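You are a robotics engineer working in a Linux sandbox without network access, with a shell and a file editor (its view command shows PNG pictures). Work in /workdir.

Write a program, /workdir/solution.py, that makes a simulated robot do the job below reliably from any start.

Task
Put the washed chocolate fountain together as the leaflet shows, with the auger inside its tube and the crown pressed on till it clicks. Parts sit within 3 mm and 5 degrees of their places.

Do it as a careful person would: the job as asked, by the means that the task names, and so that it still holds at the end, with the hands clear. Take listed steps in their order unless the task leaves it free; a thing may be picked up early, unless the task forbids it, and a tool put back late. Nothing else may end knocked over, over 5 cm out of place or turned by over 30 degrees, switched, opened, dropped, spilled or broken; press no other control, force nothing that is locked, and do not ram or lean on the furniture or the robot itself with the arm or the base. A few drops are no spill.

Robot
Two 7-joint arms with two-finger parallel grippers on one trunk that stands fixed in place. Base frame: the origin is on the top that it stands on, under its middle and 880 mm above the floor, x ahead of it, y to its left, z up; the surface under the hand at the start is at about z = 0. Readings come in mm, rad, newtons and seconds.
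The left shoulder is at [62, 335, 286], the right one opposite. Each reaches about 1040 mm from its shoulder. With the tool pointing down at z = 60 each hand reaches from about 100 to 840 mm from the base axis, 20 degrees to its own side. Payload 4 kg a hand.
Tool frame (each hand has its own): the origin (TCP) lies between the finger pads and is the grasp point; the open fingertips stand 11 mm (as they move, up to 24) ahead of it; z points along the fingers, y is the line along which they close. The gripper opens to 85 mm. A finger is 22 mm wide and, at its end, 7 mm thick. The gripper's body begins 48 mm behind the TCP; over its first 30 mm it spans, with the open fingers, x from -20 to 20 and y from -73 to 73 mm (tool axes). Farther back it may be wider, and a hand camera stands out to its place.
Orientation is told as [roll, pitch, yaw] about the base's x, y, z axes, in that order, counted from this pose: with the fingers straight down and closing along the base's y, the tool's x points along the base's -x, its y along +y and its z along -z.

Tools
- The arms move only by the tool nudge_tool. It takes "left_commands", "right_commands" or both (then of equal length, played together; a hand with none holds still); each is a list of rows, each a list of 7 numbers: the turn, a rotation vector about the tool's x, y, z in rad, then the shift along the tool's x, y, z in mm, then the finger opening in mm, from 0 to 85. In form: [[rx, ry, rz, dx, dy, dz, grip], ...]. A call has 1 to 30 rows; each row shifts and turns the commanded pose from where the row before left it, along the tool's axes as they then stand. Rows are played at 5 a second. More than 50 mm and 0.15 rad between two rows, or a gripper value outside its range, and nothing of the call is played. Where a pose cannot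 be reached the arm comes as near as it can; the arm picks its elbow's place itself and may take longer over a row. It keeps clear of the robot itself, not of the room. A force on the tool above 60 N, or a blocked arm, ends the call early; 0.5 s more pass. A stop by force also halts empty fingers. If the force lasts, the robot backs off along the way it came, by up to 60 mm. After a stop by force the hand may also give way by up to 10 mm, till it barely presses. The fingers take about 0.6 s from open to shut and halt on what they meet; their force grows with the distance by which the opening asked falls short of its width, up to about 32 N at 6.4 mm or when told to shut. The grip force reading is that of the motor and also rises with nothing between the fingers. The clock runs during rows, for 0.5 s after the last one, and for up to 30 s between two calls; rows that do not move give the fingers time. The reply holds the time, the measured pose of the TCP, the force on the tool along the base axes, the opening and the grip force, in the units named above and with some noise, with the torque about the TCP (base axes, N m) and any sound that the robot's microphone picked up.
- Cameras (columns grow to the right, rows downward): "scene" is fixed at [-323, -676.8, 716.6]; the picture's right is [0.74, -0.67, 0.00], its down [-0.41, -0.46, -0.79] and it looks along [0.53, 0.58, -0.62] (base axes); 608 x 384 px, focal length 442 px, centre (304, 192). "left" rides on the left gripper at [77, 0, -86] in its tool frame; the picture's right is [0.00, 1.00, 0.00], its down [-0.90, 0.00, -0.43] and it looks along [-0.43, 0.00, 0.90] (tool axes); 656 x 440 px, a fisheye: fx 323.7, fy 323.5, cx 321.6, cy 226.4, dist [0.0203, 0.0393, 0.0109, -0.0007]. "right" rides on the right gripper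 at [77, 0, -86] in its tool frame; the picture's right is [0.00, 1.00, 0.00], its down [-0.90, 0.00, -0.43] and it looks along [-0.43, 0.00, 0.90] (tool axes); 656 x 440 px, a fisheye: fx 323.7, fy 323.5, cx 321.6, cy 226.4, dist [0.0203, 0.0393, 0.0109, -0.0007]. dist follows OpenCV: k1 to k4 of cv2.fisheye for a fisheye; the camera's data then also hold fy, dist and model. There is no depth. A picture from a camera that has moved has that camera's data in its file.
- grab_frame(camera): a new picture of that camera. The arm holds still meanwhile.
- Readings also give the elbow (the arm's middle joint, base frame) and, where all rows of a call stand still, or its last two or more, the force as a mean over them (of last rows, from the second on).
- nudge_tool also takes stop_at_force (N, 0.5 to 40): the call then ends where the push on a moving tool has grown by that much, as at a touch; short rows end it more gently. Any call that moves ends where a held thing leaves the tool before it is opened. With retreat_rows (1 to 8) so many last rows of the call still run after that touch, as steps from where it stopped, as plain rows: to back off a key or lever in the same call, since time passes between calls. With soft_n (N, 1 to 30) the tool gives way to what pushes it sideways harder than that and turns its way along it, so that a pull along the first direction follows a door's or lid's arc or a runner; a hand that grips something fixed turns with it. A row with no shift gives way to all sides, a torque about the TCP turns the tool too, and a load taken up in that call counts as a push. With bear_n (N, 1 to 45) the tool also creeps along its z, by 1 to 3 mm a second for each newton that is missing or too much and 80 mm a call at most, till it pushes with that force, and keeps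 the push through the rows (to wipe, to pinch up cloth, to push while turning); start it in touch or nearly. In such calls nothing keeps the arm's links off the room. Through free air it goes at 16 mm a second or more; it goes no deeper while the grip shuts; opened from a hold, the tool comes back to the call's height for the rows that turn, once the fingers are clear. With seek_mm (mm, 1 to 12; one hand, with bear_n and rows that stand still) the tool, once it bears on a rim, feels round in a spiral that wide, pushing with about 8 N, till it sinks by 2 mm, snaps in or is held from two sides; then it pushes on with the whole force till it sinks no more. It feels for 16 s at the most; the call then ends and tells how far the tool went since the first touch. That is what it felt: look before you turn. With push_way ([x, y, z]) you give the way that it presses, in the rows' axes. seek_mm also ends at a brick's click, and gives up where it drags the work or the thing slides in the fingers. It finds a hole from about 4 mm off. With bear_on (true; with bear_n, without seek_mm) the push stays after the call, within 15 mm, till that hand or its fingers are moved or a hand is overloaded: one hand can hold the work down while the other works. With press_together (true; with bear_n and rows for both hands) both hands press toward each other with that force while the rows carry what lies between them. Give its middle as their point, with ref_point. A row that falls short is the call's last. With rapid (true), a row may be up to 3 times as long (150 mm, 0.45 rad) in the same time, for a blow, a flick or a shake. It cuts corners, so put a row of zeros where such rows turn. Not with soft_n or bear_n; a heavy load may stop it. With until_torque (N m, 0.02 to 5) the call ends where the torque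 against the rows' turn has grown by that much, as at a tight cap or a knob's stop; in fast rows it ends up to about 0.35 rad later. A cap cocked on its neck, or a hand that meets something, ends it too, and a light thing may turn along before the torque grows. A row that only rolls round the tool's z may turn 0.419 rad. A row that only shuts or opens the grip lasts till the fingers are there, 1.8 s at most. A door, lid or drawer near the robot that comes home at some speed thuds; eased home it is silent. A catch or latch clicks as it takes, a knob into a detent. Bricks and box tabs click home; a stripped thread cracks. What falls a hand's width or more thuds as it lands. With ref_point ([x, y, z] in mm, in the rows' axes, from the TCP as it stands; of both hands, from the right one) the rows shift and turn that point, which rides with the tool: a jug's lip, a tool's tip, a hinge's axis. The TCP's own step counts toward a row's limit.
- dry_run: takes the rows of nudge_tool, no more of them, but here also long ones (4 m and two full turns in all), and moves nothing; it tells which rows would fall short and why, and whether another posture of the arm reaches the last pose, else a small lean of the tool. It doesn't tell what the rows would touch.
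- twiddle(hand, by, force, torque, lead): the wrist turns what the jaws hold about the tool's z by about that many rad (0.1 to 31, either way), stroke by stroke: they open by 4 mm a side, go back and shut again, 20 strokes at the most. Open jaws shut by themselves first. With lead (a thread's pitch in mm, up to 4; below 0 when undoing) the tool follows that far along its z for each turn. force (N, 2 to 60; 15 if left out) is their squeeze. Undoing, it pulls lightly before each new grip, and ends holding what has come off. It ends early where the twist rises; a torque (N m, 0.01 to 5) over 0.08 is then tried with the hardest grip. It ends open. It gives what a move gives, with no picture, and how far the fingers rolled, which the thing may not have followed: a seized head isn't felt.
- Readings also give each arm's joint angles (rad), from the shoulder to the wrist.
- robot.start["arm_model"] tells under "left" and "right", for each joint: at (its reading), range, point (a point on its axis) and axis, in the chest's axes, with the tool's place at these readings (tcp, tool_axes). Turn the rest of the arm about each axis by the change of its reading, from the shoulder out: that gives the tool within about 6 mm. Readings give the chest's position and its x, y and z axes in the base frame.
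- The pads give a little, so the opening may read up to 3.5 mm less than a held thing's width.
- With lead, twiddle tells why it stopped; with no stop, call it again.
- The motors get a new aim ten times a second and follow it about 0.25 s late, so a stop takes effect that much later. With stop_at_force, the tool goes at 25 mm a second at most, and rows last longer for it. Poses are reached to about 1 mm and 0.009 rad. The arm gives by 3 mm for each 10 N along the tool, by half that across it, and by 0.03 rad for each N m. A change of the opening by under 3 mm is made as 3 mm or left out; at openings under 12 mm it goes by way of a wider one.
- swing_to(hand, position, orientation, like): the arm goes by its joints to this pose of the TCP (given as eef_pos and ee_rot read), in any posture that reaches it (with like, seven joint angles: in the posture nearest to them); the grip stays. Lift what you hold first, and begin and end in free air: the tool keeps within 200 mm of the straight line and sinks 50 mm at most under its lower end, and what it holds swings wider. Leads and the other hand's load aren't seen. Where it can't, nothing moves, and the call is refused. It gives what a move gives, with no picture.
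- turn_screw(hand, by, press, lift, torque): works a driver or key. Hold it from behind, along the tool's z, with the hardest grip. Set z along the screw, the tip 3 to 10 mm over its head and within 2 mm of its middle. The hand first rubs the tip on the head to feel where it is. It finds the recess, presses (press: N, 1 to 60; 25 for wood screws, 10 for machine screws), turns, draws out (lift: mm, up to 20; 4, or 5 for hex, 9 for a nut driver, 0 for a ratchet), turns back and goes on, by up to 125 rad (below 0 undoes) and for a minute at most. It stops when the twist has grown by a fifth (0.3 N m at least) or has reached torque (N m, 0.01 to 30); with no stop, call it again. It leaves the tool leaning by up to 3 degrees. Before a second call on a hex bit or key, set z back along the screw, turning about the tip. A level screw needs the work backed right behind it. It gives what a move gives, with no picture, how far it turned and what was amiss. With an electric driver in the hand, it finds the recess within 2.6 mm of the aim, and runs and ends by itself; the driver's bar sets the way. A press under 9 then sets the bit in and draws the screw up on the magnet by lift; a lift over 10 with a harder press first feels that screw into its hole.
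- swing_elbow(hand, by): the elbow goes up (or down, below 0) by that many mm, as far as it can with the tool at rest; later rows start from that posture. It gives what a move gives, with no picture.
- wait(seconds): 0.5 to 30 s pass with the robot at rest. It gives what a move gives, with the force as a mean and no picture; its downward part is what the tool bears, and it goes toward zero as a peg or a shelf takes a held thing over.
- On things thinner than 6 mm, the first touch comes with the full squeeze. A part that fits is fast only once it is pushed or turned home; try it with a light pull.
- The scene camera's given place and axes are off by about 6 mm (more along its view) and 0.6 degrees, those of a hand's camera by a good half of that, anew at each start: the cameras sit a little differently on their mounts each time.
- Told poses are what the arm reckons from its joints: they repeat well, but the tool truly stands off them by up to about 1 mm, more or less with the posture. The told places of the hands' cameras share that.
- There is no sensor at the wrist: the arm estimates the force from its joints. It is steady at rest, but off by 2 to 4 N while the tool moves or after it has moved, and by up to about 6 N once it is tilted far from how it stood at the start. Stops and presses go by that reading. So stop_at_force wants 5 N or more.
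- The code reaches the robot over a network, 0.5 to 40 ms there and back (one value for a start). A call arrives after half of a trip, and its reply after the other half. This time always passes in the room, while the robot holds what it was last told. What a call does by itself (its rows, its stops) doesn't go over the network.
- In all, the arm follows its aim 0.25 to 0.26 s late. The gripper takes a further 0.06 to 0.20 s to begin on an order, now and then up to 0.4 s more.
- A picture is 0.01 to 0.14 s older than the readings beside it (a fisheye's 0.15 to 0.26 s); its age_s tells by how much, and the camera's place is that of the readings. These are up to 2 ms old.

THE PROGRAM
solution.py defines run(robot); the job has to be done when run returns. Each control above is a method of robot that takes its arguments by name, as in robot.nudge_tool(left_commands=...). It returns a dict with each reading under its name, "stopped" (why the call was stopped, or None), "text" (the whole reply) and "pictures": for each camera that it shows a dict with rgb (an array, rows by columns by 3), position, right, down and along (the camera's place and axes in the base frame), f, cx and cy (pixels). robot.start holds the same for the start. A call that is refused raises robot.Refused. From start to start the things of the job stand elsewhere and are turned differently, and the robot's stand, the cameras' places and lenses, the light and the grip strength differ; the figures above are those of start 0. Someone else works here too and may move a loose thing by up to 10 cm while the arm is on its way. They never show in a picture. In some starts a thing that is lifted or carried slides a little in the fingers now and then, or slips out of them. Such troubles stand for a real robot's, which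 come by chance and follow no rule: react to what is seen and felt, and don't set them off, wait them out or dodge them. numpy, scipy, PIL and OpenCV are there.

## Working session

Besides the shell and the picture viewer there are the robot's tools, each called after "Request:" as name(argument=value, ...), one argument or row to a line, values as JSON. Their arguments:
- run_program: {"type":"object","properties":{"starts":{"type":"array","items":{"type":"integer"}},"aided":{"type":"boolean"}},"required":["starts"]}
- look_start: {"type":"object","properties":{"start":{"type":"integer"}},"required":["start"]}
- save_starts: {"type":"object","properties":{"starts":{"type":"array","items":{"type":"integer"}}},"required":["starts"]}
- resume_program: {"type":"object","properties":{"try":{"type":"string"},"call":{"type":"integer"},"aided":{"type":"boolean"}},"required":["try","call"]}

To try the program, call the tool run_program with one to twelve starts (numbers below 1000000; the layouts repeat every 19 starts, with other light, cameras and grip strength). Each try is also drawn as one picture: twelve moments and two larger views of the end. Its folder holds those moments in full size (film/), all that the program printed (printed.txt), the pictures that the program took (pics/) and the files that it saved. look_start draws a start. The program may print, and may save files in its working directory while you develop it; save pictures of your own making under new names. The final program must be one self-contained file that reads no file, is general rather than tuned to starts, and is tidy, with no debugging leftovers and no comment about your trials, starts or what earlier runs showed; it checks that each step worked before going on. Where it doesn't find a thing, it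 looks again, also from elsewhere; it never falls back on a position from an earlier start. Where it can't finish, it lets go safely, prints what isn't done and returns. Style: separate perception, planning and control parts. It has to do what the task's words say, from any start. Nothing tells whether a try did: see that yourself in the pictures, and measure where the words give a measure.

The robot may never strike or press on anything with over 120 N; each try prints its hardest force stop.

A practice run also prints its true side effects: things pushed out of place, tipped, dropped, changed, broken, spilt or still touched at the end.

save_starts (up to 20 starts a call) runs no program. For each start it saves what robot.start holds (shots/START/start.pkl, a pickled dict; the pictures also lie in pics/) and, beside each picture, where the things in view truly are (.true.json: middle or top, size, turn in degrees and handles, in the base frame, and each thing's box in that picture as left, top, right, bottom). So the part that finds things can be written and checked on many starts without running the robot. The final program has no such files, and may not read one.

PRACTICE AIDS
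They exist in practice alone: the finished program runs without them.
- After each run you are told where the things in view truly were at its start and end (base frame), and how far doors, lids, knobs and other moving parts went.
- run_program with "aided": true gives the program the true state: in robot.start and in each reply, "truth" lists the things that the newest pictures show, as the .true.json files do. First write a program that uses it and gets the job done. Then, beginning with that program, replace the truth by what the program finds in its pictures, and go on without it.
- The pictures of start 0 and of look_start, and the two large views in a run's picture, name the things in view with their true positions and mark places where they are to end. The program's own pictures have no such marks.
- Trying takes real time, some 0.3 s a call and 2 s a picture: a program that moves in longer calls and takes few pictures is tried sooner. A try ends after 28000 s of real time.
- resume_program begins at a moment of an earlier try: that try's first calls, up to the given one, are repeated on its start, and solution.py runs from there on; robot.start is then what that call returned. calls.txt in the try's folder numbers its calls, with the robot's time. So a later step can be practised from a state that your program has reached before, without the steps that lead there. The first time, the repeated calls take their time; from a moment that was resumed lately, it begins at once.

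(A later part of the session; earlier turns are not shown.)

```bash
cd /workdir && cat src/46_transfer.py src/60_hand.py
```

```text
LEANS = (0.0, 0.2, 0.4, 0.6, 0.85, 1.05, 1.3, 1.55)
AZIMUTHS = np.radians(np.arange(0, 360, 15))
SPARE_OPENING = 15.0                             # the open fingers stand this much wider than a part


def raised(tcp, tool, balls, height):
    """The pose lifted, if need be, till all these balls are above the height."""
    z, radii = np.moveaxis(placed_balls(balls, tcp, tool)[..., 2:], -1, 0)
    return tcp + UP * np.maximum(height - (z - radii).min(axis=-1), 0)[..., None], tool


def clearance(bodies, balls):
    """The least distance of these placed balls from the bodies."""
    gaps = [(body.distance(balls[..., :3]) - balls[..., 3]).min(axis=-1) for body in bodies]
    return np.minimum.reduce([np.full(balls.shape[:-2], np.inf), *gaps])


@dataclass
class Grasp:
    """A way to take a part: the side from which the hand leans in, how far, and how deep the pads reach.

    With a lean below zero the hand is rolled over, so that its camera is nearer the part's foot.
    """
    body: Body
    toward: np.ndarray
    lean: float
    depth: float
    lying: bool                                      # whether the part lies now, or is to be laid down
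    from_foot: bool = False                          # whether lean and depth count from the other end
    run_up: float = 75.0                             # between the hand's first and last look at the part

    def pose(self, back=0.0):
        """The tool's pose at the grip, or drawn back from it along the fingers."""
        end = self.body.flipped() if self.from_foot else self.body
        axis, lean = end.axis, abs(self.lean)
        toward = unit(self.toward - axis * (self.toward @ axis)[..., None])
        tool = tool_axes(toward, axis, np.full(toward.shape[:-1], lean))
        c, s = np.cos(lean), max(np.sin(lean), 1e-6)
        rise = 0.35 * self.depth
        inside = (min(22 * c, rise * c / s) - min(30 * s, rise * s / c)) / 2
        if self.lying:
            inside = max(inside, 22 * c - 8)         # the pads end 8 mm under a lying part's axis
        lowest_corner = end.top - self.depth * axis - inside * toward
        tcp = lowest_corner - tool @ [-11.0, 0.0, fingertip(self.body.shape.width) + back]
        return tcp, tool * [-1, -1, 1] if self.lean < 0 else tool

    @property
    def stand_offs(self):
        """How far back the hand takes its first and its last look at the part."""
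        last = 22 + min(self.depth / np.cos(self.lean), 38)
        return last + self.run_up, last


@dataclass
class Site:
    """Where a part's foot is to be, the height where it first meets something, and what it goes on."""
    foot: np.ndarray
    entry: float
    stack: list
    dislike: float = 0.0
    lying: bool = False

    def standing(self, held):
        """What is to stand upright here: a held part, or a flat thing that covers it as it lies."""
        if not self.lying:
            return held
        up = unit(held.axis * held.axis[2] - UP)
        return Body(LYING, held.middle - held.shape.radius * up, up)

    def at(self, height):
        return self.foot + UP * (np.asarray(height, float)[..., None] - self.foot[2])

    def above(self, room):
        return self.at(max(self.entry + 18, room.travel_height))

    def holds(self, body):
        """Whether a part at this pose is home."""
        offset = body.foot - self.foot
        return body.tilt < 0.08 and norm(offset[:2]) < 5 and abs(offset[2]) < body.shape.slack + 0.3


def carrying_pose(held, foot, like):
    """The pose, near the axes `like`, that stands a held part upright with its foot here."""
    tool = shortest_turn(like @ held.axis, UP) @ like
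    return foot - tool @ held.foot, tool


def lowest_reach(held, site):
    """How low a held part's foot can go before the hand itself would meet the stack."""
    heights = np.linspace(site.entry, site.foot[2], 60)
    balls = placed_balls(hand_balls(held.shape.width)[FINGERS:], *carrying_pose(held, site.at(heights), TOOL_DOWN))
    return heights[max(np.cumprod(clearance(site.stack, balls) > 6).sum() - 1, 0)]


def path_cost(room, legs, balls):
    """What it costs to take a hand low along these postures: infinite if it could meet something."""
    q = np.concatenate(legs)
    gap = room.gap(q, balls[FINGERS:], Room.ABOVE_FLAT).min(axis=0)
    fingers = placed_balls(balls[:FINGERS], *room.chain.forward(q)[:2])
    gap = np.minimum(gap, clearance(room.bodies, fingers).min(axis=0))
    on_counter = (fingers[..., 2] - fingers[..., 3]).min(axis=(0, 2)) < 3
    cost = 0.004 * np.maximum(28 - gap, 0) ** 2 + 0.015 * room.crowding(q, balls).max(axis=0)
    return np.where((gap < 3) | on_counter, np.inf, cost)


def plan_placing(room, start, held, site, aside=np.zeros(3)):
    """Postures, best first, from which a held part can be put on the site; and their costs.

    They stand off from over the site by `aside`, in the tool's axes.
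    """
    axis, held = held.axis, site.standing(held)
    empty = hand_balls(held.shape.width + SPARE_OPENING)
    tcp, tool = carrying_pose(held, site.above(room), turn(UP * AZIMUTHS[:, None]) @ TOOL_DOWN)
    index, q = room.chain.postures(tcp + tool @ aside, tool)
    laden = np.vstack([hand_balls(held.shape.width), load_balls(held)])
    usable = room.gap(q, laden) > 10
    index, q = index[usable], q[usable]
    if not len(q):
        return q, np.zeros(0)
    tcp, tool = tcp[index], tool[index]
    drop = lowest_reach(held, site) - site.foot[2]
    down = tcp - site.above(room) + site.foot + drop * UP, tool
    clear = max(site.above(room)[2], site.foot[2] + held.shape.height + 25)
    legs, cost = rehearse(room.chain, q, [(tcp, tool), down, raised(*down, empty, clear)])
    cost += path_cost(room.without(*(body.shape for body in site.stack)), legs, empty)
    cost += 0.03 * drop + (0 if start is None else 0.25 * norm(q - start))
    if site.lying:                                   # it is best stood up again by an arm that its top points to
        far_shoulder = np.abs(room.chain.shoulder) * [1, -np.sign(site.foot[1]), 0]
        cost += 1.2 * angle_between(tool @ axis, unit(far_shoulder - site.foot))
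    order = np.argsort(cost)[:np.isfinite(cost).sum()]
    return q[order], cost[order]


def grasps(body, lying, failed_leans):
    """The grasps to consider, each from all sides at once, as (dislike, grasp); the most liked first."""
    shape, options = body.shape, []
    ends = [(body, False)]
    if body.tilt > 1:
        ends.append((body.flipped(), False) if shape is COLLAR else (body, True))
    leans = (*LEANS, *-np.array(LEANS[3:])) if lying else LEANS
    depths = (*shape.depths, 20, 50, 85) if lying and shape.long else shape.depths
    sides = turn(body.axis * AZIMUTHS[:, None]) @ unit(np.cross(body.axis, np.cross(body.axis, UP + [1e-3, 0, 0])))
    for lean, depth, (end, from_foot) in itertools.product(leans, depths, ends):
        dislike = 2.5 * abs(abs(lean) - (1.05 if lying else shape.lean)) + 0.5 * (lean < 0)
        dislike += 0.3 * depths.index(depth) + 0.7 * failed_leans.count(lean)
        if lean not in shape.blind_leans:
            options.append((dislike, Grasp(end, sides, lean, depth, lying, from_foot)))
    return sorted(options, key=lambda option: option[0])


def way_out(body, others):
    """The shift that frees a part, just lifted, from whatever hangs over it; straight up, if it is stacked."""
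    if any(max(body.tilt, other.tilt) < 0.7 and norm((body.middle - other.middle)[:2]) < 20 for other in others):
        return 12 * UP
    shifts = np.vstack([np.zeros(3), *(r * heading(AZIMUTHS) for r in (12, 24, 40))]) + 12 * UP
    path = np.concatenate([shifts[:, None] / 2, shifts[:, None] + np.arange(0, 120, 8)[:, None] * UP], axis=1)
    gaps = clearance(others, placed_balls(load_balls(body), path, np.eye(3)))
    return shifts[np.argmax(np.minimum(gaps, 5).mean(axis=1) + np.minimum(gaps.min(axis=1), 4) - 0.06 * norm(shifts))]


def plan_taking(room, start, grasp):
    """From where a grasp can be made: its sides, postures to begin with, postures after the lift, costs."""
    body = grasp.body
    empty = hand_balls(body.shape.width + SPARE_OPENING)
    tcp, tool = grasp.pose()
    on_hand = placed_balls(empty, tcp, tool)
    sides = np.flatnonzero((tool[:, 2, 2] < -0.42) & (clearance([body], on_hand) > 0.5)
                           & (clearance(room.bodies, on_hand) > 2) & (on_hand[..., 2].min(axis=1) > 6))
    first_look = grasp.pose(grasp.stand_offs[0])[0]
    index, q = room.chain.postures(*raised(first_look[sides], tool[sides], empty, room.travel_height))
    usable = room.gap(q, empty) > 10
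    sides, q = sides[index[usable]], q[usable]
    if not len(q):
        return sides, q, q, np.zeros(0)
    grip = tcp[sides], tool[sides]
    freed = grip[0] + way_out(body, room.bodies), grip[1]
    lifted = raised(*freed, load_balls(body.in_tool(tcp[0], tool[0])), room.lift_height(body.middle))
    legs, cost = rehearse(room.chain, q, [(first_look[sides], grip[1]), grip, freed, lifted])
    cost += path_cost(room, legs, empty) + 0.15 * norm(q - start)
    return tuple(values[np.isfinite(cost)] for values in (sides, q, legs[-1][-1], cost))


def plan_pick(room, start, body, sites, failed_leans=()):
    """Ways to take a loose part and put it on one of the sites: (cost, posture, grasp, site), best first."""
    room, ways = room.without(body.shape), []

    def promising(cost):
        return not ways or cost < min(way[0] for way in ways)

    for dislike, grasp in grasps(body, body.tilt > 1 or sites[0].lying, failed_leans):
        if not promising(dislike + 1):
            break
        sides, postures, lifted, costs = plan_taking(room, start, grasp)
        if not len(sides):                           # under the shelf the hand has to keep low
            dislike, grasp = dislike + 2, replace(grasp, run_up=25.0)
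            sides, postures, lifted, costs = plan_taking(replace(room, floor=Room.ABOVE_FLAT + 10), start, grasp)
        held = grasp.body.in_tool(*(values[0] for values in grasp.pose()))
        for site in sites if len(sides) else ():
            if (site.lying or not grasp.from_foot) and promising(dislike + costs.min() + site.dislike + 0.3):
                placings, placing_costs = plan_placing(room, None, held, site)
                if len(placings):
                    onward = (placing_costs + 0.3 * norm(placings - lifted[:, None])).min(axis=1)
                    ways += [(cost, q, replace(grasp, toward=grasp.toward[side]), site) for cost, q, side
                             in zip(dislike + site.dislike + costs + onward, postures, sides)]
    return sorted(ways, key=lambda way: way[0])


def side_steps(shot, held, above, guide):
    """Steps aside from over the site, in the tool's axes, to see the guide past a load; with costs, best first."""
    tcp, tool = carrying_pose(held, above, TOOL_DOWN)
    steps = np.vstack([np.zeros(3), *(r * heading(AZIMUTHS[::2]) for r in (50, 70, 95, 130, 180, 240))])
    rim = (guide.middle if guide.shape is BASE else guide.top) + heading(AZIMUTHS) * (guide.shape.radius + 7)
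    points = ((rim - steps[:, None] - tcp) @ tool).reshape(-1, 3)
    eye = (shot.eye - shot.tcp) @ shot.axes
    seen = shot.shows(shot.tcp + points @ shot.axes.T) & ~held.shape.hides(held.local(points), held.local(eye))
    costs = 0.015 * norm(steps) - 10 * seen.reshape(len(steps), -1).mean(axis=1)
    return [(costs[i] - costs.min(), steps[i] @ tool) for i in np.argsort(costs)]


def plan_approach(room, start, shot, held, site, guide):
    """Postures, best first, beside the site, that show the guide and from which a part can be fitted."""
    here, ways = room.chain.forward(start)[0], []
    for dislike, aside in side_steps(shot, held, site.above(room), guide)[:40]:
        if ways and dislike > 0.8:
            break
        postures, costs = plan_placing(room, start, held, site, aside)
        note('CARRY aside', aside, dislike, costs[:1])  #dbg
        ways += zip(dislike + costs + 0.004 * norm(room.chain.forward(postures)[0] - here), postures)
    return [q for _, q in sorted(ways, key=lambda way: way[0])]


def free_spots(shots, bodies, radius, near_to):
    """Bare places on the counter that these shots show, where a part could be stood; best first."""
    spots = np.array([(x, y, 0.0) for x in range(170, 341, 15) for y in range(-480, 481, 15)])
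    patch = np.vstack([r * heading(AZIMUTHS) for r in np.linspace(4, radius + 13, 8)])
    unevenness = np.full(len(spots), np.inf)
    for shot in shots:
        where = shot.index(shot.project(spots[:, None] + patch))
        grey = cv2.GaussianBlur(shot.rgb.mean(axis=2), (0, 0), 1.2)[where] / shot.ground.mean()
        shown = shot.free[where].all(axis=1) & (np.abs(np.log(grey.mean(axis=1))) < 0.5)
        unevenness[shown] = np.minimum(unevenness, np.ptp(grey, axis=1) / grey.mean(axis=1))[shown]
    room = np.minimum.reduce([body.distance(spots + z * UP) for body in bodies for z in (10, 80)])
    bare = (unevenness < 0.3 + 0.003 * radius) & (room > radius + 30)
    cost = 8 * unevenness - 0.02 * np.minimum(room, radius + 95)
    cost += 0.003 * norm(spots - near_to) + 0.01 * np.abs(spots[:, 0] - 290)
    chosen = []
    for spot in spots[bare][np.argsort(cost[bare])]:
        if all(norm(spot - other) > 50 for other in chosen):
            chosen.append(spot)
    return chosen

# ======================================================================================
# Control
# ======================================================================================

class Trouble(Exception):
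    """A step did not go as planned; the job looks again and tries it anew."""


class NoWay(Trouble):
    """An arm cannot get to where it was to go."""


TROUBLES = (Trouble, ValueError, LookupError)    # the last two: pictures or plans that gave nothing to work on


class Hand:
    """One arm with its gripper and camera."""

    def __init__(self, robot, side):
        self.robot, self.side = robot, side
        start = robot.start
        self.chain = Chain(start["arm_model"][side], np.array(start["chest position"]),
                           np.array(start["chest axes"]))
        self.sign = np.sign(self.chain.shoulder[1])
        self.mount = Mount()
        self.load = None                             # the part that it holds, in the tool frame
        self.parked = False
        self.heard_click = False
        self._read(start)
        self.grip = float(np.clip(self.opening, 0, 85))

    def _read(self, reply):
        self.reply = reply
        sounds = " ".join(line for line in reply["text"].splitlines() if line.startswith("heard"))
        self.heard_click |= "snap" in sounds or "click" in sounds
        if self.side + "_eef_pos" in reply:
            self.tcp = np.array(reply[self.side + "_eef_pos"], float)
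            self.tool = Rotation.from_euler("xyz", reply[self.side + "_ee_rot"]).as_matrix() @ TOOL_DOWN
            self.q = np.array(reply[self.side + "_joint angles"], float)
            self.force = np.array(reply[self.side + "_contact_force"], float)  #dbg
            self.opening = float(reply[self.side + "_opening"])

    def _call(self, control, **arguments):
        """Call one of the robot's controls; gives why it was stopped, or None."""
        try:
            self._read(getattr(self.robot, control)(**arguments))
        except self.robot.Refused as refusal:
            raise NoWay(f"the {self.side} arm refused a move: {refusal}") from None
        if self.slipped:
            raise Trouble(f"the {self.load.shape.name} slipped out of the {self.side} hand")
        return self.reply.get("stopped")

    @property
    def slipped(self):
        return bool(self.load) and abs(self.opening - self.load.shape.width) > 9

    @property
    def carried(self):
        return self.load.moved(self.tool, self.tcp)

    @property
    def balls(self):
        return np.vstack([hand_balls(self.opening), *([load_balls(self.load)] if self.load else [])])

    @property
    def fingertips(self):
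        half = self.opening / 2 + 4
        return self.tcp + np.array([[0, y, fingertip(self.opening) - 3] for y in (-half, half)]) @ self.tool.T

    def outline(self, q):
        """Balls that cover the whole arm in a posture."""
        tcp, tool, points, _ = self.chain.forward(q)
        on_tool = placed_balls(self.balls, tcp, tool)
        return np.vstack([on_tool[on_tool[:, 3] > 10], arm_balls(points)])

    def rows(self, poses, length=40.0, angle=0.145):
        rows, now = [], (self.tcp, self.tool)
        for pose in poses:
            for step in steps_between(now, pose, length, angle):
                twist, shift = turn_vector(now[1].T @ step[1]), now[1].T @ (step[0] - now[0])
                rows.append([*map(float, twist), *map(float, shift), self.grip])
                now = step
        return rows

    def play(self, rows, **options):
        """Play rows; gives why they were stopped, or None."""
        for first in range(0, len(rows), 30):
            stopped = self._call("nudge_tool", **{self.side + "_commands": rows[first:first + 30]}, **options)
            if stopped:
                return stopped
        return None

    def move(self, *poses, length=40.0):
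        """Straight moves through free air."""
        stopped = self.play(self.rows(poses, length))
        if stopped:
            raise Trouble(f"the {self.side} hand was stopped: {stopped}")
        if norm(self.tcp - poses[-1][0]) > 12:
            raise NoWay(f"the {self.side} hand fell short of its aim")

    def shift(self, by):
        self.move((self.tcp + by, self.tool), length=25.0)

    def touch(self, pose, length):
        """Go toward a pose in rows of this length till the tool meets something; gives whether it did."""
        stopped = self.play(self.rows([pose], length), stop_at_force=6.0)
        if stopped and "changed by as much" not in stopped:
            raise Trouble(f"the {self.side} hand was stopped: {stopped}")
        return bool(stopped)

    def feel(self, shift, length):
        start = self.tcp  #dbg
        met = self.touch((self.tcp + shift, self.tool), length)
        note('feel', shift, '->', self.tcp - start, 'F', self.force, met)  #dbg
        return met

    def ease_down(self, tcp, tool):
        """Come down on a pose in short steps, averaging out how far the arm strays from its aim."""
        met = self.touch((tcp + 6 * UP, tool), 4.0)
        for step, height in enumerate((6, 4, 2), start=2):
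            miss, twist = tcp + height * UP - self.tcp, turn_vector(tool @ self.tool.T)
            met = met or self.touch((self.tcp + miss / step - 2 * UP, turn(twist / step) @ self.tool), 4.0)
        note('ease', self.tcp - tcp, np.degrees(turn_vector(self.tool @ tool.T)), met)  #dbg
        return met

    def press(self, force):
        """Push straight down with this force for a moment, then ease off."""
        self.play([[0.0] * 6 + [self.grip]] * 7, bear_n=force, push_way=(-UP @ self.tool).tolist())
        note('pressed', force, self.force, self.heard_click)  #dbg

    def rise(self, height):
        """Go straight up till the hand and its load are above this height."""
        tcp, tool = raised(self.tcp, self.tool, self.balls, height)
        if tcp[2] > self.tcp[2] + 1:
            self.move((self.tcp + UP * min(24, tcp[2] - self.tcp[2]) / 2, tool), (tcp, tool), length=24.0)

        self.grip = float(opening)
        self.play([[0.0] * 6 + [self.grip]] * 2)

    def swing(self, goal):
        """Go by the joints to a posture, in short swings that keep to the straight joint move."""
        start = self.q
        count = int(np.ceil((np.abs(goal - start) / [1.5, 0.8, 1.5, 0.8, 1.5, 1.0, 3.0]).max()))
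        for q in np.linspace(start, goal, count + 1)[1:]:
            tcp, tool = self.chain.forward(q)[:2]
            angles = Rotation.from_matrix(tool @ TOOL_DOWN).as_euler("xyz")
            stopped = self._call("swing_to", hand=self.side, position=tcp.tolist(), orientation=angles.tolist(),
                                 like=q.tolist())
            if stopped:
                raise Trouble(f"the {self.side} arm was stopped: {stopped}")

    def travel(self, room, goals):
        """Go through free air to the first of these postures that a way leads to; gives its index."""
        self.parked, tried = False, []
        for index, goal in enumerate(goals):
            if len(tried) >= 6 or any(np.abs(goal - other)[:6].max() < 0.4 for other in tried):
                continue
            tried.append(goal)
            room_used = room.down_to(np.array([self.q, goal]), self.balls)
            try:
                for via in room_used.route(self.q, goal, self.balls) or ():
                    poses = room_used.glide(self.q, via, self.balls)
                    if poses:
                        self.move(*poses, length=48.0)
                    if np.abs(self.q - via).max() > 0.6 or not poses:
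                        self.swing(via)
                    if np.array_equal(via, goal):
                        return index
            except NoWay:
                continue
        raise NoWay(f"the {self.side} arm found no way to its aim")

    def shoot(self):
        """A picture from the hand's camera, once the arm has come to rest."""
        time.sleep(0.35)
        self._call("grab_frame", camera=self.side)
        return Shot(self.reply["pictures"][self.side], self.mount, self.tcp, self.tool, self.opening)
```

```bash
cd /workdir && cat src/11_kit.py src/45_plan.py src/50_scene.py src/62_arms.py; ls runs/028_start84/pics/*.png | sed 's/.*\///' | sort -n | sed -n 20,60p | tr '\n' ' '
```

```text
def tier(name, seat, dome):
    """A tier: a dome, given from its rim inward, under the hub that it is gripped by."""
    hub = [(21.2, 18.5, SHARP), (21, 29.8, SHARP), (17.3, 29.5, SHARP)]
    return Shape(name, [(17.3, 0, UNSEEN), *dome, *hub], seat=seat, guide=TUBE, entry=201, width=42,
                 depths=(9.5,), lean=0.6)


# What shows of the long parts from the side, up to a line of sight of this steepness.
AUGER_ENDS = Shape("auger's ends", [(0, 0, UNSEEN), (11.7, 0, SHARP), (11.7, 22, SHARP), (4.3, 22, BLANK),
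                                    (4.3, 123, UNSEEN), (7.1, 123, SHARP), (7.1, 135, SHARP), (0, 135, UNSEEN)],
                   steepest=1.1)
TUBE_OUTSIDE = Shape("tube's outside", [(0, 0, UNSEEN), (16.3, 0, SHARP), (16.3, 142, SHARP), (0, 142, UNSEEN)],
                     steepest=0.55)
AUGER_PITCH = 15.0

# seat: height of the part's foot in the fountain.  guide: the part whose axis it is lined up with.
# entry: height at which it meets the fountain.  width, depths: across what, and how far down from
# its top, the fingers take it.  lean: the best angle between the hand and its axis; blind_leans:
# those at which the camera cannot see how it is held.  slides: how far down in the fingers a picture
# is searched for it.  slack: how far above its seat it may seem to stop and yet be home.
BASE = Shape("motor base", [(0, 0, UNSEEN), (70, 0, UNSEEN), (70, 1.5, ROUND), (64.2, 49, ROUND), (62.4, 52, ROUND),
                            (58.8, 55, ROUND), (8.8, 55, SHARP), (8.8, 59.3, SHARP), (3.9, 60, UNSEEN),
                            (3.9, 79, SHARP), (0, 80, UNSEEN)], seat=0)
BOWL = Shape("bowl", [(9, 0, UNSEEN), (52, 0, UNSEEN), (78.5, 18, UNSEEN), (83.8, 31, UNSEEN), (82, 32.3, SHARP),
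                      (76.3, 20.2, SHARP), (51.2, 4, SHARP), (21.1, 4, SHARP), (21.1, 23.4, SHARP),
                      (17.3, 23.4, SHARP), (17.3, 4, UNSEEN), (9, 4, SHARP)],
             seat=55, guide=BASE, entry=80, width=42, depths=(25,), lean=0.2)
AUGER = Shape("auger", [(0, 0, UNSEEN), (11.7, 0, SHARP), (11.7, 20, UNSEEN), (11.9, 22, UNSEEN), (11.9, 114, ROUND),
                        (7.1, 117, UNSEEN), (7.1, 135, SHARP), (0, 135, UNSEEN)],
              seat=60, guide=BOWL, entry=80, width=23, depths=(38, 64), lean=0.1, blind_leans=(0.4, 0.6),
              slides=(0,), slack=9.0, side_on=AUGER_ENDS)
TUBE = Shape("tube", [(13.2, 0, SHARP), (16.3, 0, SHARP), (16.3, 142, SHARP), (13.2, 142, SHARP)],
             seat=59, guide=BOWL, entry=195, width=32, depths=(36, 64), lean=0.3, ends_alike=True,
             side_on=TUBE_OUTSIDE)
COLLAR = Shape("spacer collar", [(17.2, 0.5, SHARP), (21.2, 0, SHARP), (21, 19.6, SHARP), (17.5, 19.6, SHARP)],
               seat=79, guide=TUBE, entry=201, width=42, depths=(11,), lean=0.95, ends_alike=True)
LARGE = tier("large tier", 99, [(60, 0, UNSEEN), (60, 1, SHARP), (55.6, 8.8, SHARP), (40, 17, ROUND)])
MIDDLE = tier("middle tier", 129, [(48, 0, UNSEEN), (47.9, 1, SHARP), (45, 8.5, SHARP), (35.7, 16, ROUND)])
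SMALL = tier("small tier", 159, [(35.6, 0, UNSEEN), (35.5, 1, SHARP), (34.3, 8, ROUND), (29.4, 16, SHARP)])
CROWN = Shape("crown", [(17, 0, UNSEEN), (21.1, 0, SHARP), (20.5, 12, UNSEEN), (25, 20, UNSEEN), (25, 22.4, SHARP),
                        (23, 22.7, SHARP), (13, 13.2, SHARP), (13, 10, UNSEEN), (17, 10, UNSEEN)],
              seat=191, guide=TUBE, entry=201, width=50, depths=(16,), lean=0.2, slack=5.0)
BEAKER = Shape("beaker", [(0, 0, UNSEEN), (39, 0, SHARP), (45, 110, SHARP), (43, 110, UNSEEN), (37, 3, UNSEEN),
                          (0, 3, UNSEEN)])
LYING = Shape("lying part", [(0, 0, UNSEEN), (73, 0, UNSEEN), (73, 33, UNSEEN), (0, 33, UNSEEN)], width=32)
SNAG = Shape("something", [(0, 0, UNSEEN), (5, 0, UNSEEN), (5, 10, UNSEEN), (0, 10, UNSEEN)])
ORDER = (BOWL, AUGER, TUBE, COLLAR, LARGE, MIDDLE, SMALL, CROWN)


CAMERA_PLACE = np.array([77.0, 0.0, -86.0])      # in the tool frame
CAMERA_PITCH = 0.444                             # the camera looks this far toward the fingers


def plan_view(room, start, balls, target, distance, azimuth=None, slant=0.1):
    """Postures, best first, whose camera sees the target from this distance.

    The line of sight is about `slant` off the vertical; `azimuth` is where the camera's side of
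    the hand should point.
    """
    grid = np.array(list(itertools.product(np.radians(np.arange(-180, 180, 15)), np.radians([0, 20, 40, 60]),
                                           (-0.25, -0.05, 0.15))))
    toward, lean, in_picture = grid.T
    tool = tool_axes(heading(toward), UP, lean)
    sight = CAMERA_PITCH + in_picture
    ray = np.column_stack([-np.sin(sight), np.zeros(len(grid)), np.cos(sight)])
    tcp = target - apply(tool, CAMERA_PLACE + distance * ray)
    cost = 3 * np.abs(np.abs(lean - sight) - slant) + np.abs(in_picture + 0.1)
    if azimuth is not None:
        cost += 2 * angle_between(heading(toward), heading(azimuth))
    index, q = room.chain.postures(tcp, tool)
    q = q[np.argsort(cost[index] + room.chain.strain(q) + 0.4 * norm(q - start))][:400]
    return q[(room.gap(q, balls) > 15) & (room.crowding(q, balls) < 1)]


def plan_parking(room, start, balls):
    """Postures, best first, at the arm's own end of the counter, out of the other arm's way."""
    side = np.sign(room.chain.shoulder[1])
    toward = np.radians(np.arange(-180, 180, 30))
    tcp = np.tile([215.0, 610.0 * side, 290.0], (len(toward), 1))
    _, q = room.chain.postures(tcp, tool_axes(heading(toward), UP, np.zeros(len(toward))))
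    q = q[np.argsort(2 * room.chain.strain(q) + 0.4 * norm(q - start))]
    return q[room.gap(q, balls) > 15]


class Scene:
    """What is known of the counter: the fountain so far, the loose parts and what else stands near."""

    def __init__(self):
        self.stack, self.loose, self.crockery, self.snags = [], {}, [], []
        self.mislaid = dict.fromkeys(ORDER)          # parts to look for, each as last seen, or None

    @property
    def bodies(self):
        return [*self.stack, *self.loose.values(), *self.crockery, *self.snags]

    @property
    def unfitted(self):
        return [shape for shape in ORDER if not self.in_stack(shape)]

    def others(self, shape):
        return [body for body in self.bodies if body.shape is not shape]

    def in_stack(self, shape):
        return next((body for body in self.stack if body.shape is shape), None)

    def mislay(self, shape, last_seen=None):
        self.mislaid[shape] = self.loose.pop(shape, last_seen)

    def lay(self, body):
        """Note where a loose part is."""
        before = self.mislaid.pop(body.shape, None) or self.loose.get(body.shape)
        self.loose[body.shape] = right_way_up(body, before) if before else body

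    def seat(self, shape):
        """Note that a part is home in the fountain."""
        self.mislaid.pop(shape, None)
        self.stack.append(Body(shape, self.site(shape).foot))

    def floor(self, but=None):
        """How high the hands keep on their ways: over all that is loose, but for this part."""
        tall = [body.shape for body in self.loose.values() if body.top[2] > Room.ABOVE_LOW - 20]
        tall += [shape for shape in self.mislaid if shape.long]
        return Room.ABOVE_ALL if set(tall) - {but} else Room.ABOVE_LOW

    def site(self, shape):
        """The place of a part in the fountain."""
        middle = self.in_stack(shape.guide).top
        return Site(np.array([middle[0], middle[1], shape.seat]), shape.entry, list(self.stack))

    def loose_on_fountain(self):
        return next((body for body in self.loose.values() if norm((body.middle - self.stack[0].foot)[:2]) < 30), None)

    def fallen_on(self, shape):
        """The loose parts that lie against this one, or it itself if it lies."""
        body = self.loose.get(shape)
        return body and [other.shape for other in self.loose.values() if other.tilt > 1 and body.distance(
            other.at(np.linspace(0, other.shape.height, 20)[:, None])).min() < other.shape.radius + 4]


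class Arms:
    """Both arms: one works while the other waits at its own end of the counter."""

    def __init__(self, robot, scene):
        self.scene = scene
        self.hands = [Hand(robot, "left"), Hand(robot, "right")]

    def other(self, hand):
        return self.hands[hand is self.hands[0]]

    def room(self, hand, shape=None):
        """The room of a hand that is to deal with this part."""
        other = self.other(hand)
        wide_load = hand.load and hand.load.shape is BOWL    # it starts clear of the tall parts, and leaves them
        floor = Room.ABOVE_LOW if wide_load else self.scene.floor(shape)
        return Room(hand.chain, self.scene.bodies, other.outline(other.q), floor)

    def cleared_room(self, hand, shape):
        """The same, as it will be once the other arm is parked."""
        room, other = self.room(hand, shape), self.other(hand)
        if not other.parked:
            for q in plan_parking(self.room(other), other.q, other.balls)[:1]:
                room.other_arm = other.outline(q)
        return room

    def draw_back(self):
        """Bring the hands out from under the shelf."""
        for hand in self.hands:
            if hand.tcp[0] > 270:
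                hand.move((np.r_[270, hand.tcp[1:]], hand.tool))

    def lift(self, hand, floor=None):
        """Go straight up to where a hand and its load are free to travel, or as far as the shelf allows."""
        room = self.room(hand)
        room = replace(room, floor=floor or room.floor)
        height = room.lift_height(hand.tcp)
        tcp, tool = raised(hand.tcp, hand.tool, hand.balls, height)
        (leg,), _ = rehearse(hand.chain, hand.q[None], [(tcp[None], tool[None])])
        headroom = room.headroom(np.vstack([hand.q, leg[:, 0]]), hand.balls)
        free_share = np.cumprod(headroom[1:] > min(2, headroom[0] - 1)).mean()
        hand.rise(height - (1 - free_share) * (tcp[2] - hand.tcp[2]))

    def park(self, hand):
        if not hand.parked:
            room = self.room(hand)
            hand.travel(room, plan_parking(room, hand.q, hand.balls))
            hand.parked = True

    def use(self, hand, shape=None):
        """Clear the way for a hand; gives its room."""
        self.park(self.other(hand))
        return self.room(hand, shape)

    def look(self, target, distance, azimuth=None, slant=0.1, hand=None):
        """A shot of the target by this hand, or else by the nearer empty one; None if out of reach."""
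        hand = hand or min(self.hands, key=lambda h: (bool(h.load), -h.sign * target[1]))
        room = replace(self.use(hand), floor=Room.ABOVE_ALL)
        try:
            self.lift(hand, room.floor)
            hand.travel(room, plan_view(room, hand.q, hand.balls, np.asarray(target, float), distance, azimuth, slant))
        except NoWay:
            return None
        return hand.shoot()

    def looks(self, target, distance, azimuths, slant=0.1, hand=None):
        return list(filter(None, (self.look(target, distance, azimuth, slant, hand) for azimuth in azimuths)))
073_right.png 084_right.png 097_left.png 099_left.png 105_left.png 107_left.png 111_left.png 127_right.png 139_left.png 141_left.png 148_left.png 155_left.png 172_right.png 177_right.png 179_right.png 185_right.png 193_right.png 196_right.png 199_right.png 202_right.png 207_right.png 209_right.png 214_right.png 218_right.png 220_right.png 223_right.png 225_right.png 230_left.png 238_left.png 250_left.png 257_right.png 260_right.png 263_left.png 265_left.png 268_left.png 273_left.png 277_left.png 281_left.png 288_left.png 293_left.png 295_left.png 
```

```bash
cd /workdir && cat mont.py; cat src/64_scout.py; python3 - <<'E'
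from PIL import Image, ImageDraw
names=['172_right','177_right','179_right','185_right','193_right','196_right','199_right','202_right','207_right']
W,H=656,440
im=Image.new('RGB',(W*3,H*3))
for i,n in enumerate(names):
    p=Image.open(f'runs/028_start84/pics/{n}.png').convert('RGB')
    ImageDraw.Draw(p).text((5,5),n,fill=(255,0,0))
    im.paste(p,((i%3)*W,(i//3)*H))
im.save('v/s84.png')
E
```

```text
import sys,cv2,numpy as np
def mont(files,out,cols,scale=1.0,labels=None):
    ims=[cv2.imread(f) if isinstance(f,str) else f for f in files]
    ims=[cv2.resize(i,None,fx=scale,fy=scale,interpolation=cv2.INTER_AREA if scale<1 else cv2.INTER_CUBIC) for i in ims]
    h=max(i.shape[0] for i in ims);w=max(i.shape[1] for i in ims)
    rows=(len(ims)+cols-1)//cols
    M=np.zeros((rows*h,cols*w,3),np.uint8)
    for k,i in enumerate(ims):
        r,c=divmod(k,cols);M[r*h:r*h+i.shape[0],c*w:c*w+i.shape[1]]=i
        if labels: cv2.putText(M,str(labels[k]),(c*w+4,r*h+16),0,0.5,(0,255,255),1,cv2.LINE_AA)
    cv2.imwrite(out,M)
if __name__=='__main__':
    mont(sys.argv[4:],sys.argv[1],int(sys.argv[2]),float(sys.argv[3]),[f.split('/')[-1][:-4] for f in sys.argv[4:]])


class Scout:
    """Moves the cameras about to find things, and keeps the scene up to date."""

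    FAR, CLOSE = 400.0, 290.0

    def __init__(self, arms, scene):
        self.arms, self.scene = arms, scene
        self.surveyed = False
        self.turns = itertools.cycle((0.0, 0.9, -0.9, 1.6, -0.5))    # each new search looks from elsewhere

    def sweep(self, hand, turned=0.0):
        """Shots that cover a hand's half of the counter."""
        shots = [self.arms.look((300, y * hand.sign, 0), self.FAR, (azimuth + turned) * hand.sign, hand=hand)
                 for y, azimuth in ((520, 0.4), (340, 0.0), (130, -0.3))]
        return list(filter(None, shots))

    def view_counter(self, point, further):
        """Shots of the counter about a point, and so many more from ever farther along it."""
        offsets = (0, -150, 150, -300, 300)[:1 + 2 * further]
        return [shot for y in sorted({np.clip(point[1] + offset, -400, 400) for offset in offsets})
                for shot in self.arms.looks(np.array([270.0, y, 0.0]), self.FAR, (None,))]

    def calibrate(self, hand, base, shots):
        """Look at the motor base from two sides, and learn from it how the hand's camera sits."""
        shots += self.arms.looks(base.middle, self.CLOSE, hand.sign * np.array([-1.7, 0.4]), hand=hand)
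        return fit([base], [resting_prior(base)], shots, (7, 6, 5) + COARSE, calibrate=True)[0]

    def find_base(self):
        """Sweep the counter with both hands and find the motor base; gives the shots."""
        shots = []
        for turned, (first, second) in ((0.0, self.arms.hands), (0.9, self.arms.hands[::-1])):
            shots += self.sweep(first, turned)
            for guess in guesses([Body(BASE, np.zeros(3))], [Overhead(shot) for shot in shots], COUNTER, 2):
                base = self.calibrate(first, guess, shots)
                note('base', guess.score, base)  #dbg
                if base.score > LIKELY:
                    shots += self.sweep(second, turned)
                    self.scene.stack = [self.calibrate(second, base, shots)]
                    return shots
                for hand in self.arms.hands:
                    hand.mount.error = np.zeros(6)
        raise Trouble("the motor base was not found")

    def survey(self):
        """Find everything, and learn how the cameras sit."""
        shots = self.find_base()
        overheads = [Overhead(shot) for shot in shots]
        for shape in (BOWL, LARGE, MIDDLE, SMALL, CROWN, COLLAR):
            self.choose(shape, find(shape, shots, overheads, self.scene.bodies))
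        bodies = self.scene.bodies
        priors = [resting_prior(body) if levelled(body) else near(body, 10, 4, 0.15) for body in bodies]
        base, *loose = fit(bodies, priors, shots, (2.5, 2) + FINE, calibrate=True)
        self.scene.stack, self.scene.loose = [base], {body.shape: body for body in loose}
        note('calibrated', base, *loose, *[hand.mount.error * [1, 1, 1, 57, 57, 57] for hand in self.arms.hands])  #dbg
        overheads = [Overhead(shot) for shot in shots]
        self.scene.crockery = find_beaker(shots, overheads, self.scene.bodies)
        note('beaker', *self.scene.crockery)  #dbg
        area = COUNTER
        for body in find(AUGER, shots, overheads, self.scene.bodies)[:1]:
            area = around(body.middle, 243) if body.score > LIKELY else area
        for shape in (TUBE, AUGER):                  # they were stood to dry side by side
            self.choose(shape, find(shape, shots, overheads, self.scene.bodies, area))

    def inspect(self, body):
        """Close shots of what may be this part.  If it lies, it shows best from its ends; the auger from its sides."""
        if body.tilt < 1:
            return self.arms.looks(body.middle, self.CLOSE, (-0.8, 0.8), 0.3)
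        along = np.arctan2(body.axis[1], body.axis[0])
        if body.shape is AUGER:
            return self.arms.looks(body.middle, self.CLOSE, along + np.array([0.5, -0.5]) * np.pi, 0.25)
        return self.arms.looks(body.middle, self.CLOSE, along + np.array([0, np.pi]), 0.6)

    def choose(self, shape, candidates, fallen=False):
        """Take one of these for the part, after a closer look if in doubt; gives whether it did."""
        note('candidates', *candidates[:3])  #dbg
        rivals = [body for body in candidates[:3] if body.score > max(0.18, 0.65 * candidates[0].score)]
        doubtful = rivals[1:] or fallen or any(body.tilt > 1 for body in rivals)
        if rivals and rivals[0].score > (SURE if doubtful else CLEAR - 0.02) and (shape.long or rivals[0].tilt < 1):
            self.scene.lay(rivals[0])
            return True
        found = []
        for body in rivals:
            if all(other.score < SURE - 0.05 and norm(other.middle - body.middle) > 40 for other in found):
                shots = self.inspect(body)
                found += find(shape, shots, [Overhead(shot) for shot in shots], self.scene.others(shape),
                              around(body.middle, 80), body, fallen)[:1]
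                note('  closer', *found)  #dbg
        found = [body for body in found if body.score > (LIKELY if shape.long else CLEAR)]
        if found:
            self.scene.lay(max(found, key=lambda b: b.score))
        return bool(found)

    def catch_up(self):
        """Find whatever is not yet known, or is no longer where it was seen."""
        scene = self.scene
        if not scene.stack:
            self.arms.draw_back()
            self.survey()
        if BASE in scene.mislaid:
            self.search_fountain()
            del scene.mislaid[BASE]
        for shape, last_seen in list(scene.mislaid.items()):
            self.search(shape, last_seen)
        if not self.surveyed:
            scene.loose[TUBE], self.surveyed = right_way_up(scene.loose[TUBE], scene.loose[AUGER]), True
            note('way up', scene.loose[TUBE], scene.loose[TUBE].axis)  #dbg

    def search(self, shape, last_seen):
        """Find a part anew: first near where it was last seen, then all over the counter."""
        note('SEARCH', shape.name, last_seen)  #dbg

        def among(shots, area, fallen=False):
            overheads, others = [Overhead(shot) for shot in shots], self.scene.others(shape)
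            return self.choose(shape, find(shape, shots, overheads, others, area, None, fallen), fallen)

        turned = next(self.turns)
        if last_seen:
            spot, site_shots = last_seen.middle * [1, 1, 0], []
            if shape is self.scene.unfitted[0] and norm(spot - self.scene.stack[0].foot) < 60:
                seated = self.scene.site(shape).at(shape.seat + shape.height / 2)
                site_shots = self.arms.looks(seated, self.CLOSE, turned + np.array([-0.8, 0.8]), 0.5)
                if self.see_on_site(shape, site_shots, CLEAR):
                    return
            if among(self.arms.looks(spot, self.FAR, turned + np.array([-1.2, 1.2]), 0.25), around(spot, 200), True):
                return
            if site_shots and self.see_on_site(shape, site_shots, LIKELY - 0.04 * shape.long):
                return
        side = last_seen.middle[1] if last_seen else 0
        for hand in sorted(self.arms.hands, key=lambda h: -h.sign * side):
            if among(self.sweep(hand, turned), COUNTER):
                return
        raise Trouble(f"the {shape.name} was not found")

    def search_fountain(self):
        """Find the fountain anew, near where it stood."""
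        stack = self.scene.stack
        marker = stack[:2][-1]
        shots = self.arms.looks(marker.middle, self.FAR, (-0.7, 0.7))
        rough = guesses([Body(marker.shape, marker.foot * UP)], [Overhead(shot) for shot in shots],
                        around(marker.foot, 160), 3)
        shifts = [(body.foot - marker.foot) * [1, 1, 0] for body in rough]
        rest = [body for body in stack if body is not marker]
        found = [fit([body], [resting_prior(body)], shots, COARSE, [other.shifted(shift) for other in rest])[0]
                 for body, shift in zip(rough, shifts)]
        note('fountain', *found)  #dbg
        best = max(found, key=lambda b: b.score, default=None)
        if not best or best.score < LIKELY:
            raise Trouble("the fountain was not found")
        stack[:] = [body.shifted((best.foot - marker.foot) * [1, 1, 0]) for body in stack]

    def see_loose(self, body, shots):
        """Learn from the shots, the newest last, just where a loose part is; gives its pose."""
        others = self.scene.others(body.shape)
        seen = refine(body, shots, others)
        note('seen', seen, seen.middle - body.middle)  #dbg
        if seen.score < 0.28 or norm(seen.middle - body.middle) > 12 or not still_there(seen, shots[-1], others):
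            raise Trouble(f"the {body.shape.name} is not where it was")
        self.scene.lay(seen)
        return seen

    def see_load(self, hand):
        """Take a shot and learn from it how the hand holds its part; gives the shot."""
        shot, carried = hand.shoot(), hand.carried
        seen = find_held(carried, shot)
        note('load', seen, 'change', (seen.foot - carried.foot) @ hand.tool, np.degrees((seen.axis - carried.axis) @ hand.tool))  #dbg
        if seen.score > 0.25:
            overturned = seen.shape is COLLAR and seen.axis @ hand.tool[:, 2] > 0.3
            hand.load = (seen.flipped() if overturned else seen).in_tool(hand.tcp, hand.tool)
        shot.carried = [hand.carried]
        return shot

    def see_stack(self, shots, guide):
        """Learn from shots just where the fountain and its guiding part stand."""
        stack = self.scene.stack
        marker = stack[:2][-1]
        seen, = fit([marker], [near(marker, 10, 0.7, 0.003)], shots, (6, 5) + COARSE, self.scene.others(marker.shape))
        note('marker', seen, seen.foot - marker.foot)  #dbg
        if seen.score < 0.25:
            self.scene.mislay(BASE)
            raise Trouble("the fountain is not where it was")
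        stack[:] = [body.shifted((seen.foot - marker.foot) * [1, 1, 0]) for body in stack]
        index = [body.shape for body in stack].index(guide)
        seen, = fit([stack[index]], [near(stack[index], 2, 0.7, 0.008)], shots, COARSE[2:], self.scene.others(guide))
        note('guide', seen, seen.top - stack[index].top)  #dbg
        if seen.score > 0.25:
            stack[index] = Body(guide, np.r_[seen.top[:2], guide.seat])

    def see_on_site(self, shape, shots, least, caught_too=True):
        """Learn from shots whether a part is on its seat, or caught above it; gives whether it is."""
        site = self.scene.site(shape)
        seen = find_on_site(shape, site, shots)
        note('ON SITE', seen, seen.foot - site.foot, site.holds(seen))  #dbg
        if seen.score > least and site.holds(seen):
            self.scene.seat(shape)
        elif seen.score > CLEAR and caught_too:
            self.scene.lay(seen)
        else:
            return False
        return True
```

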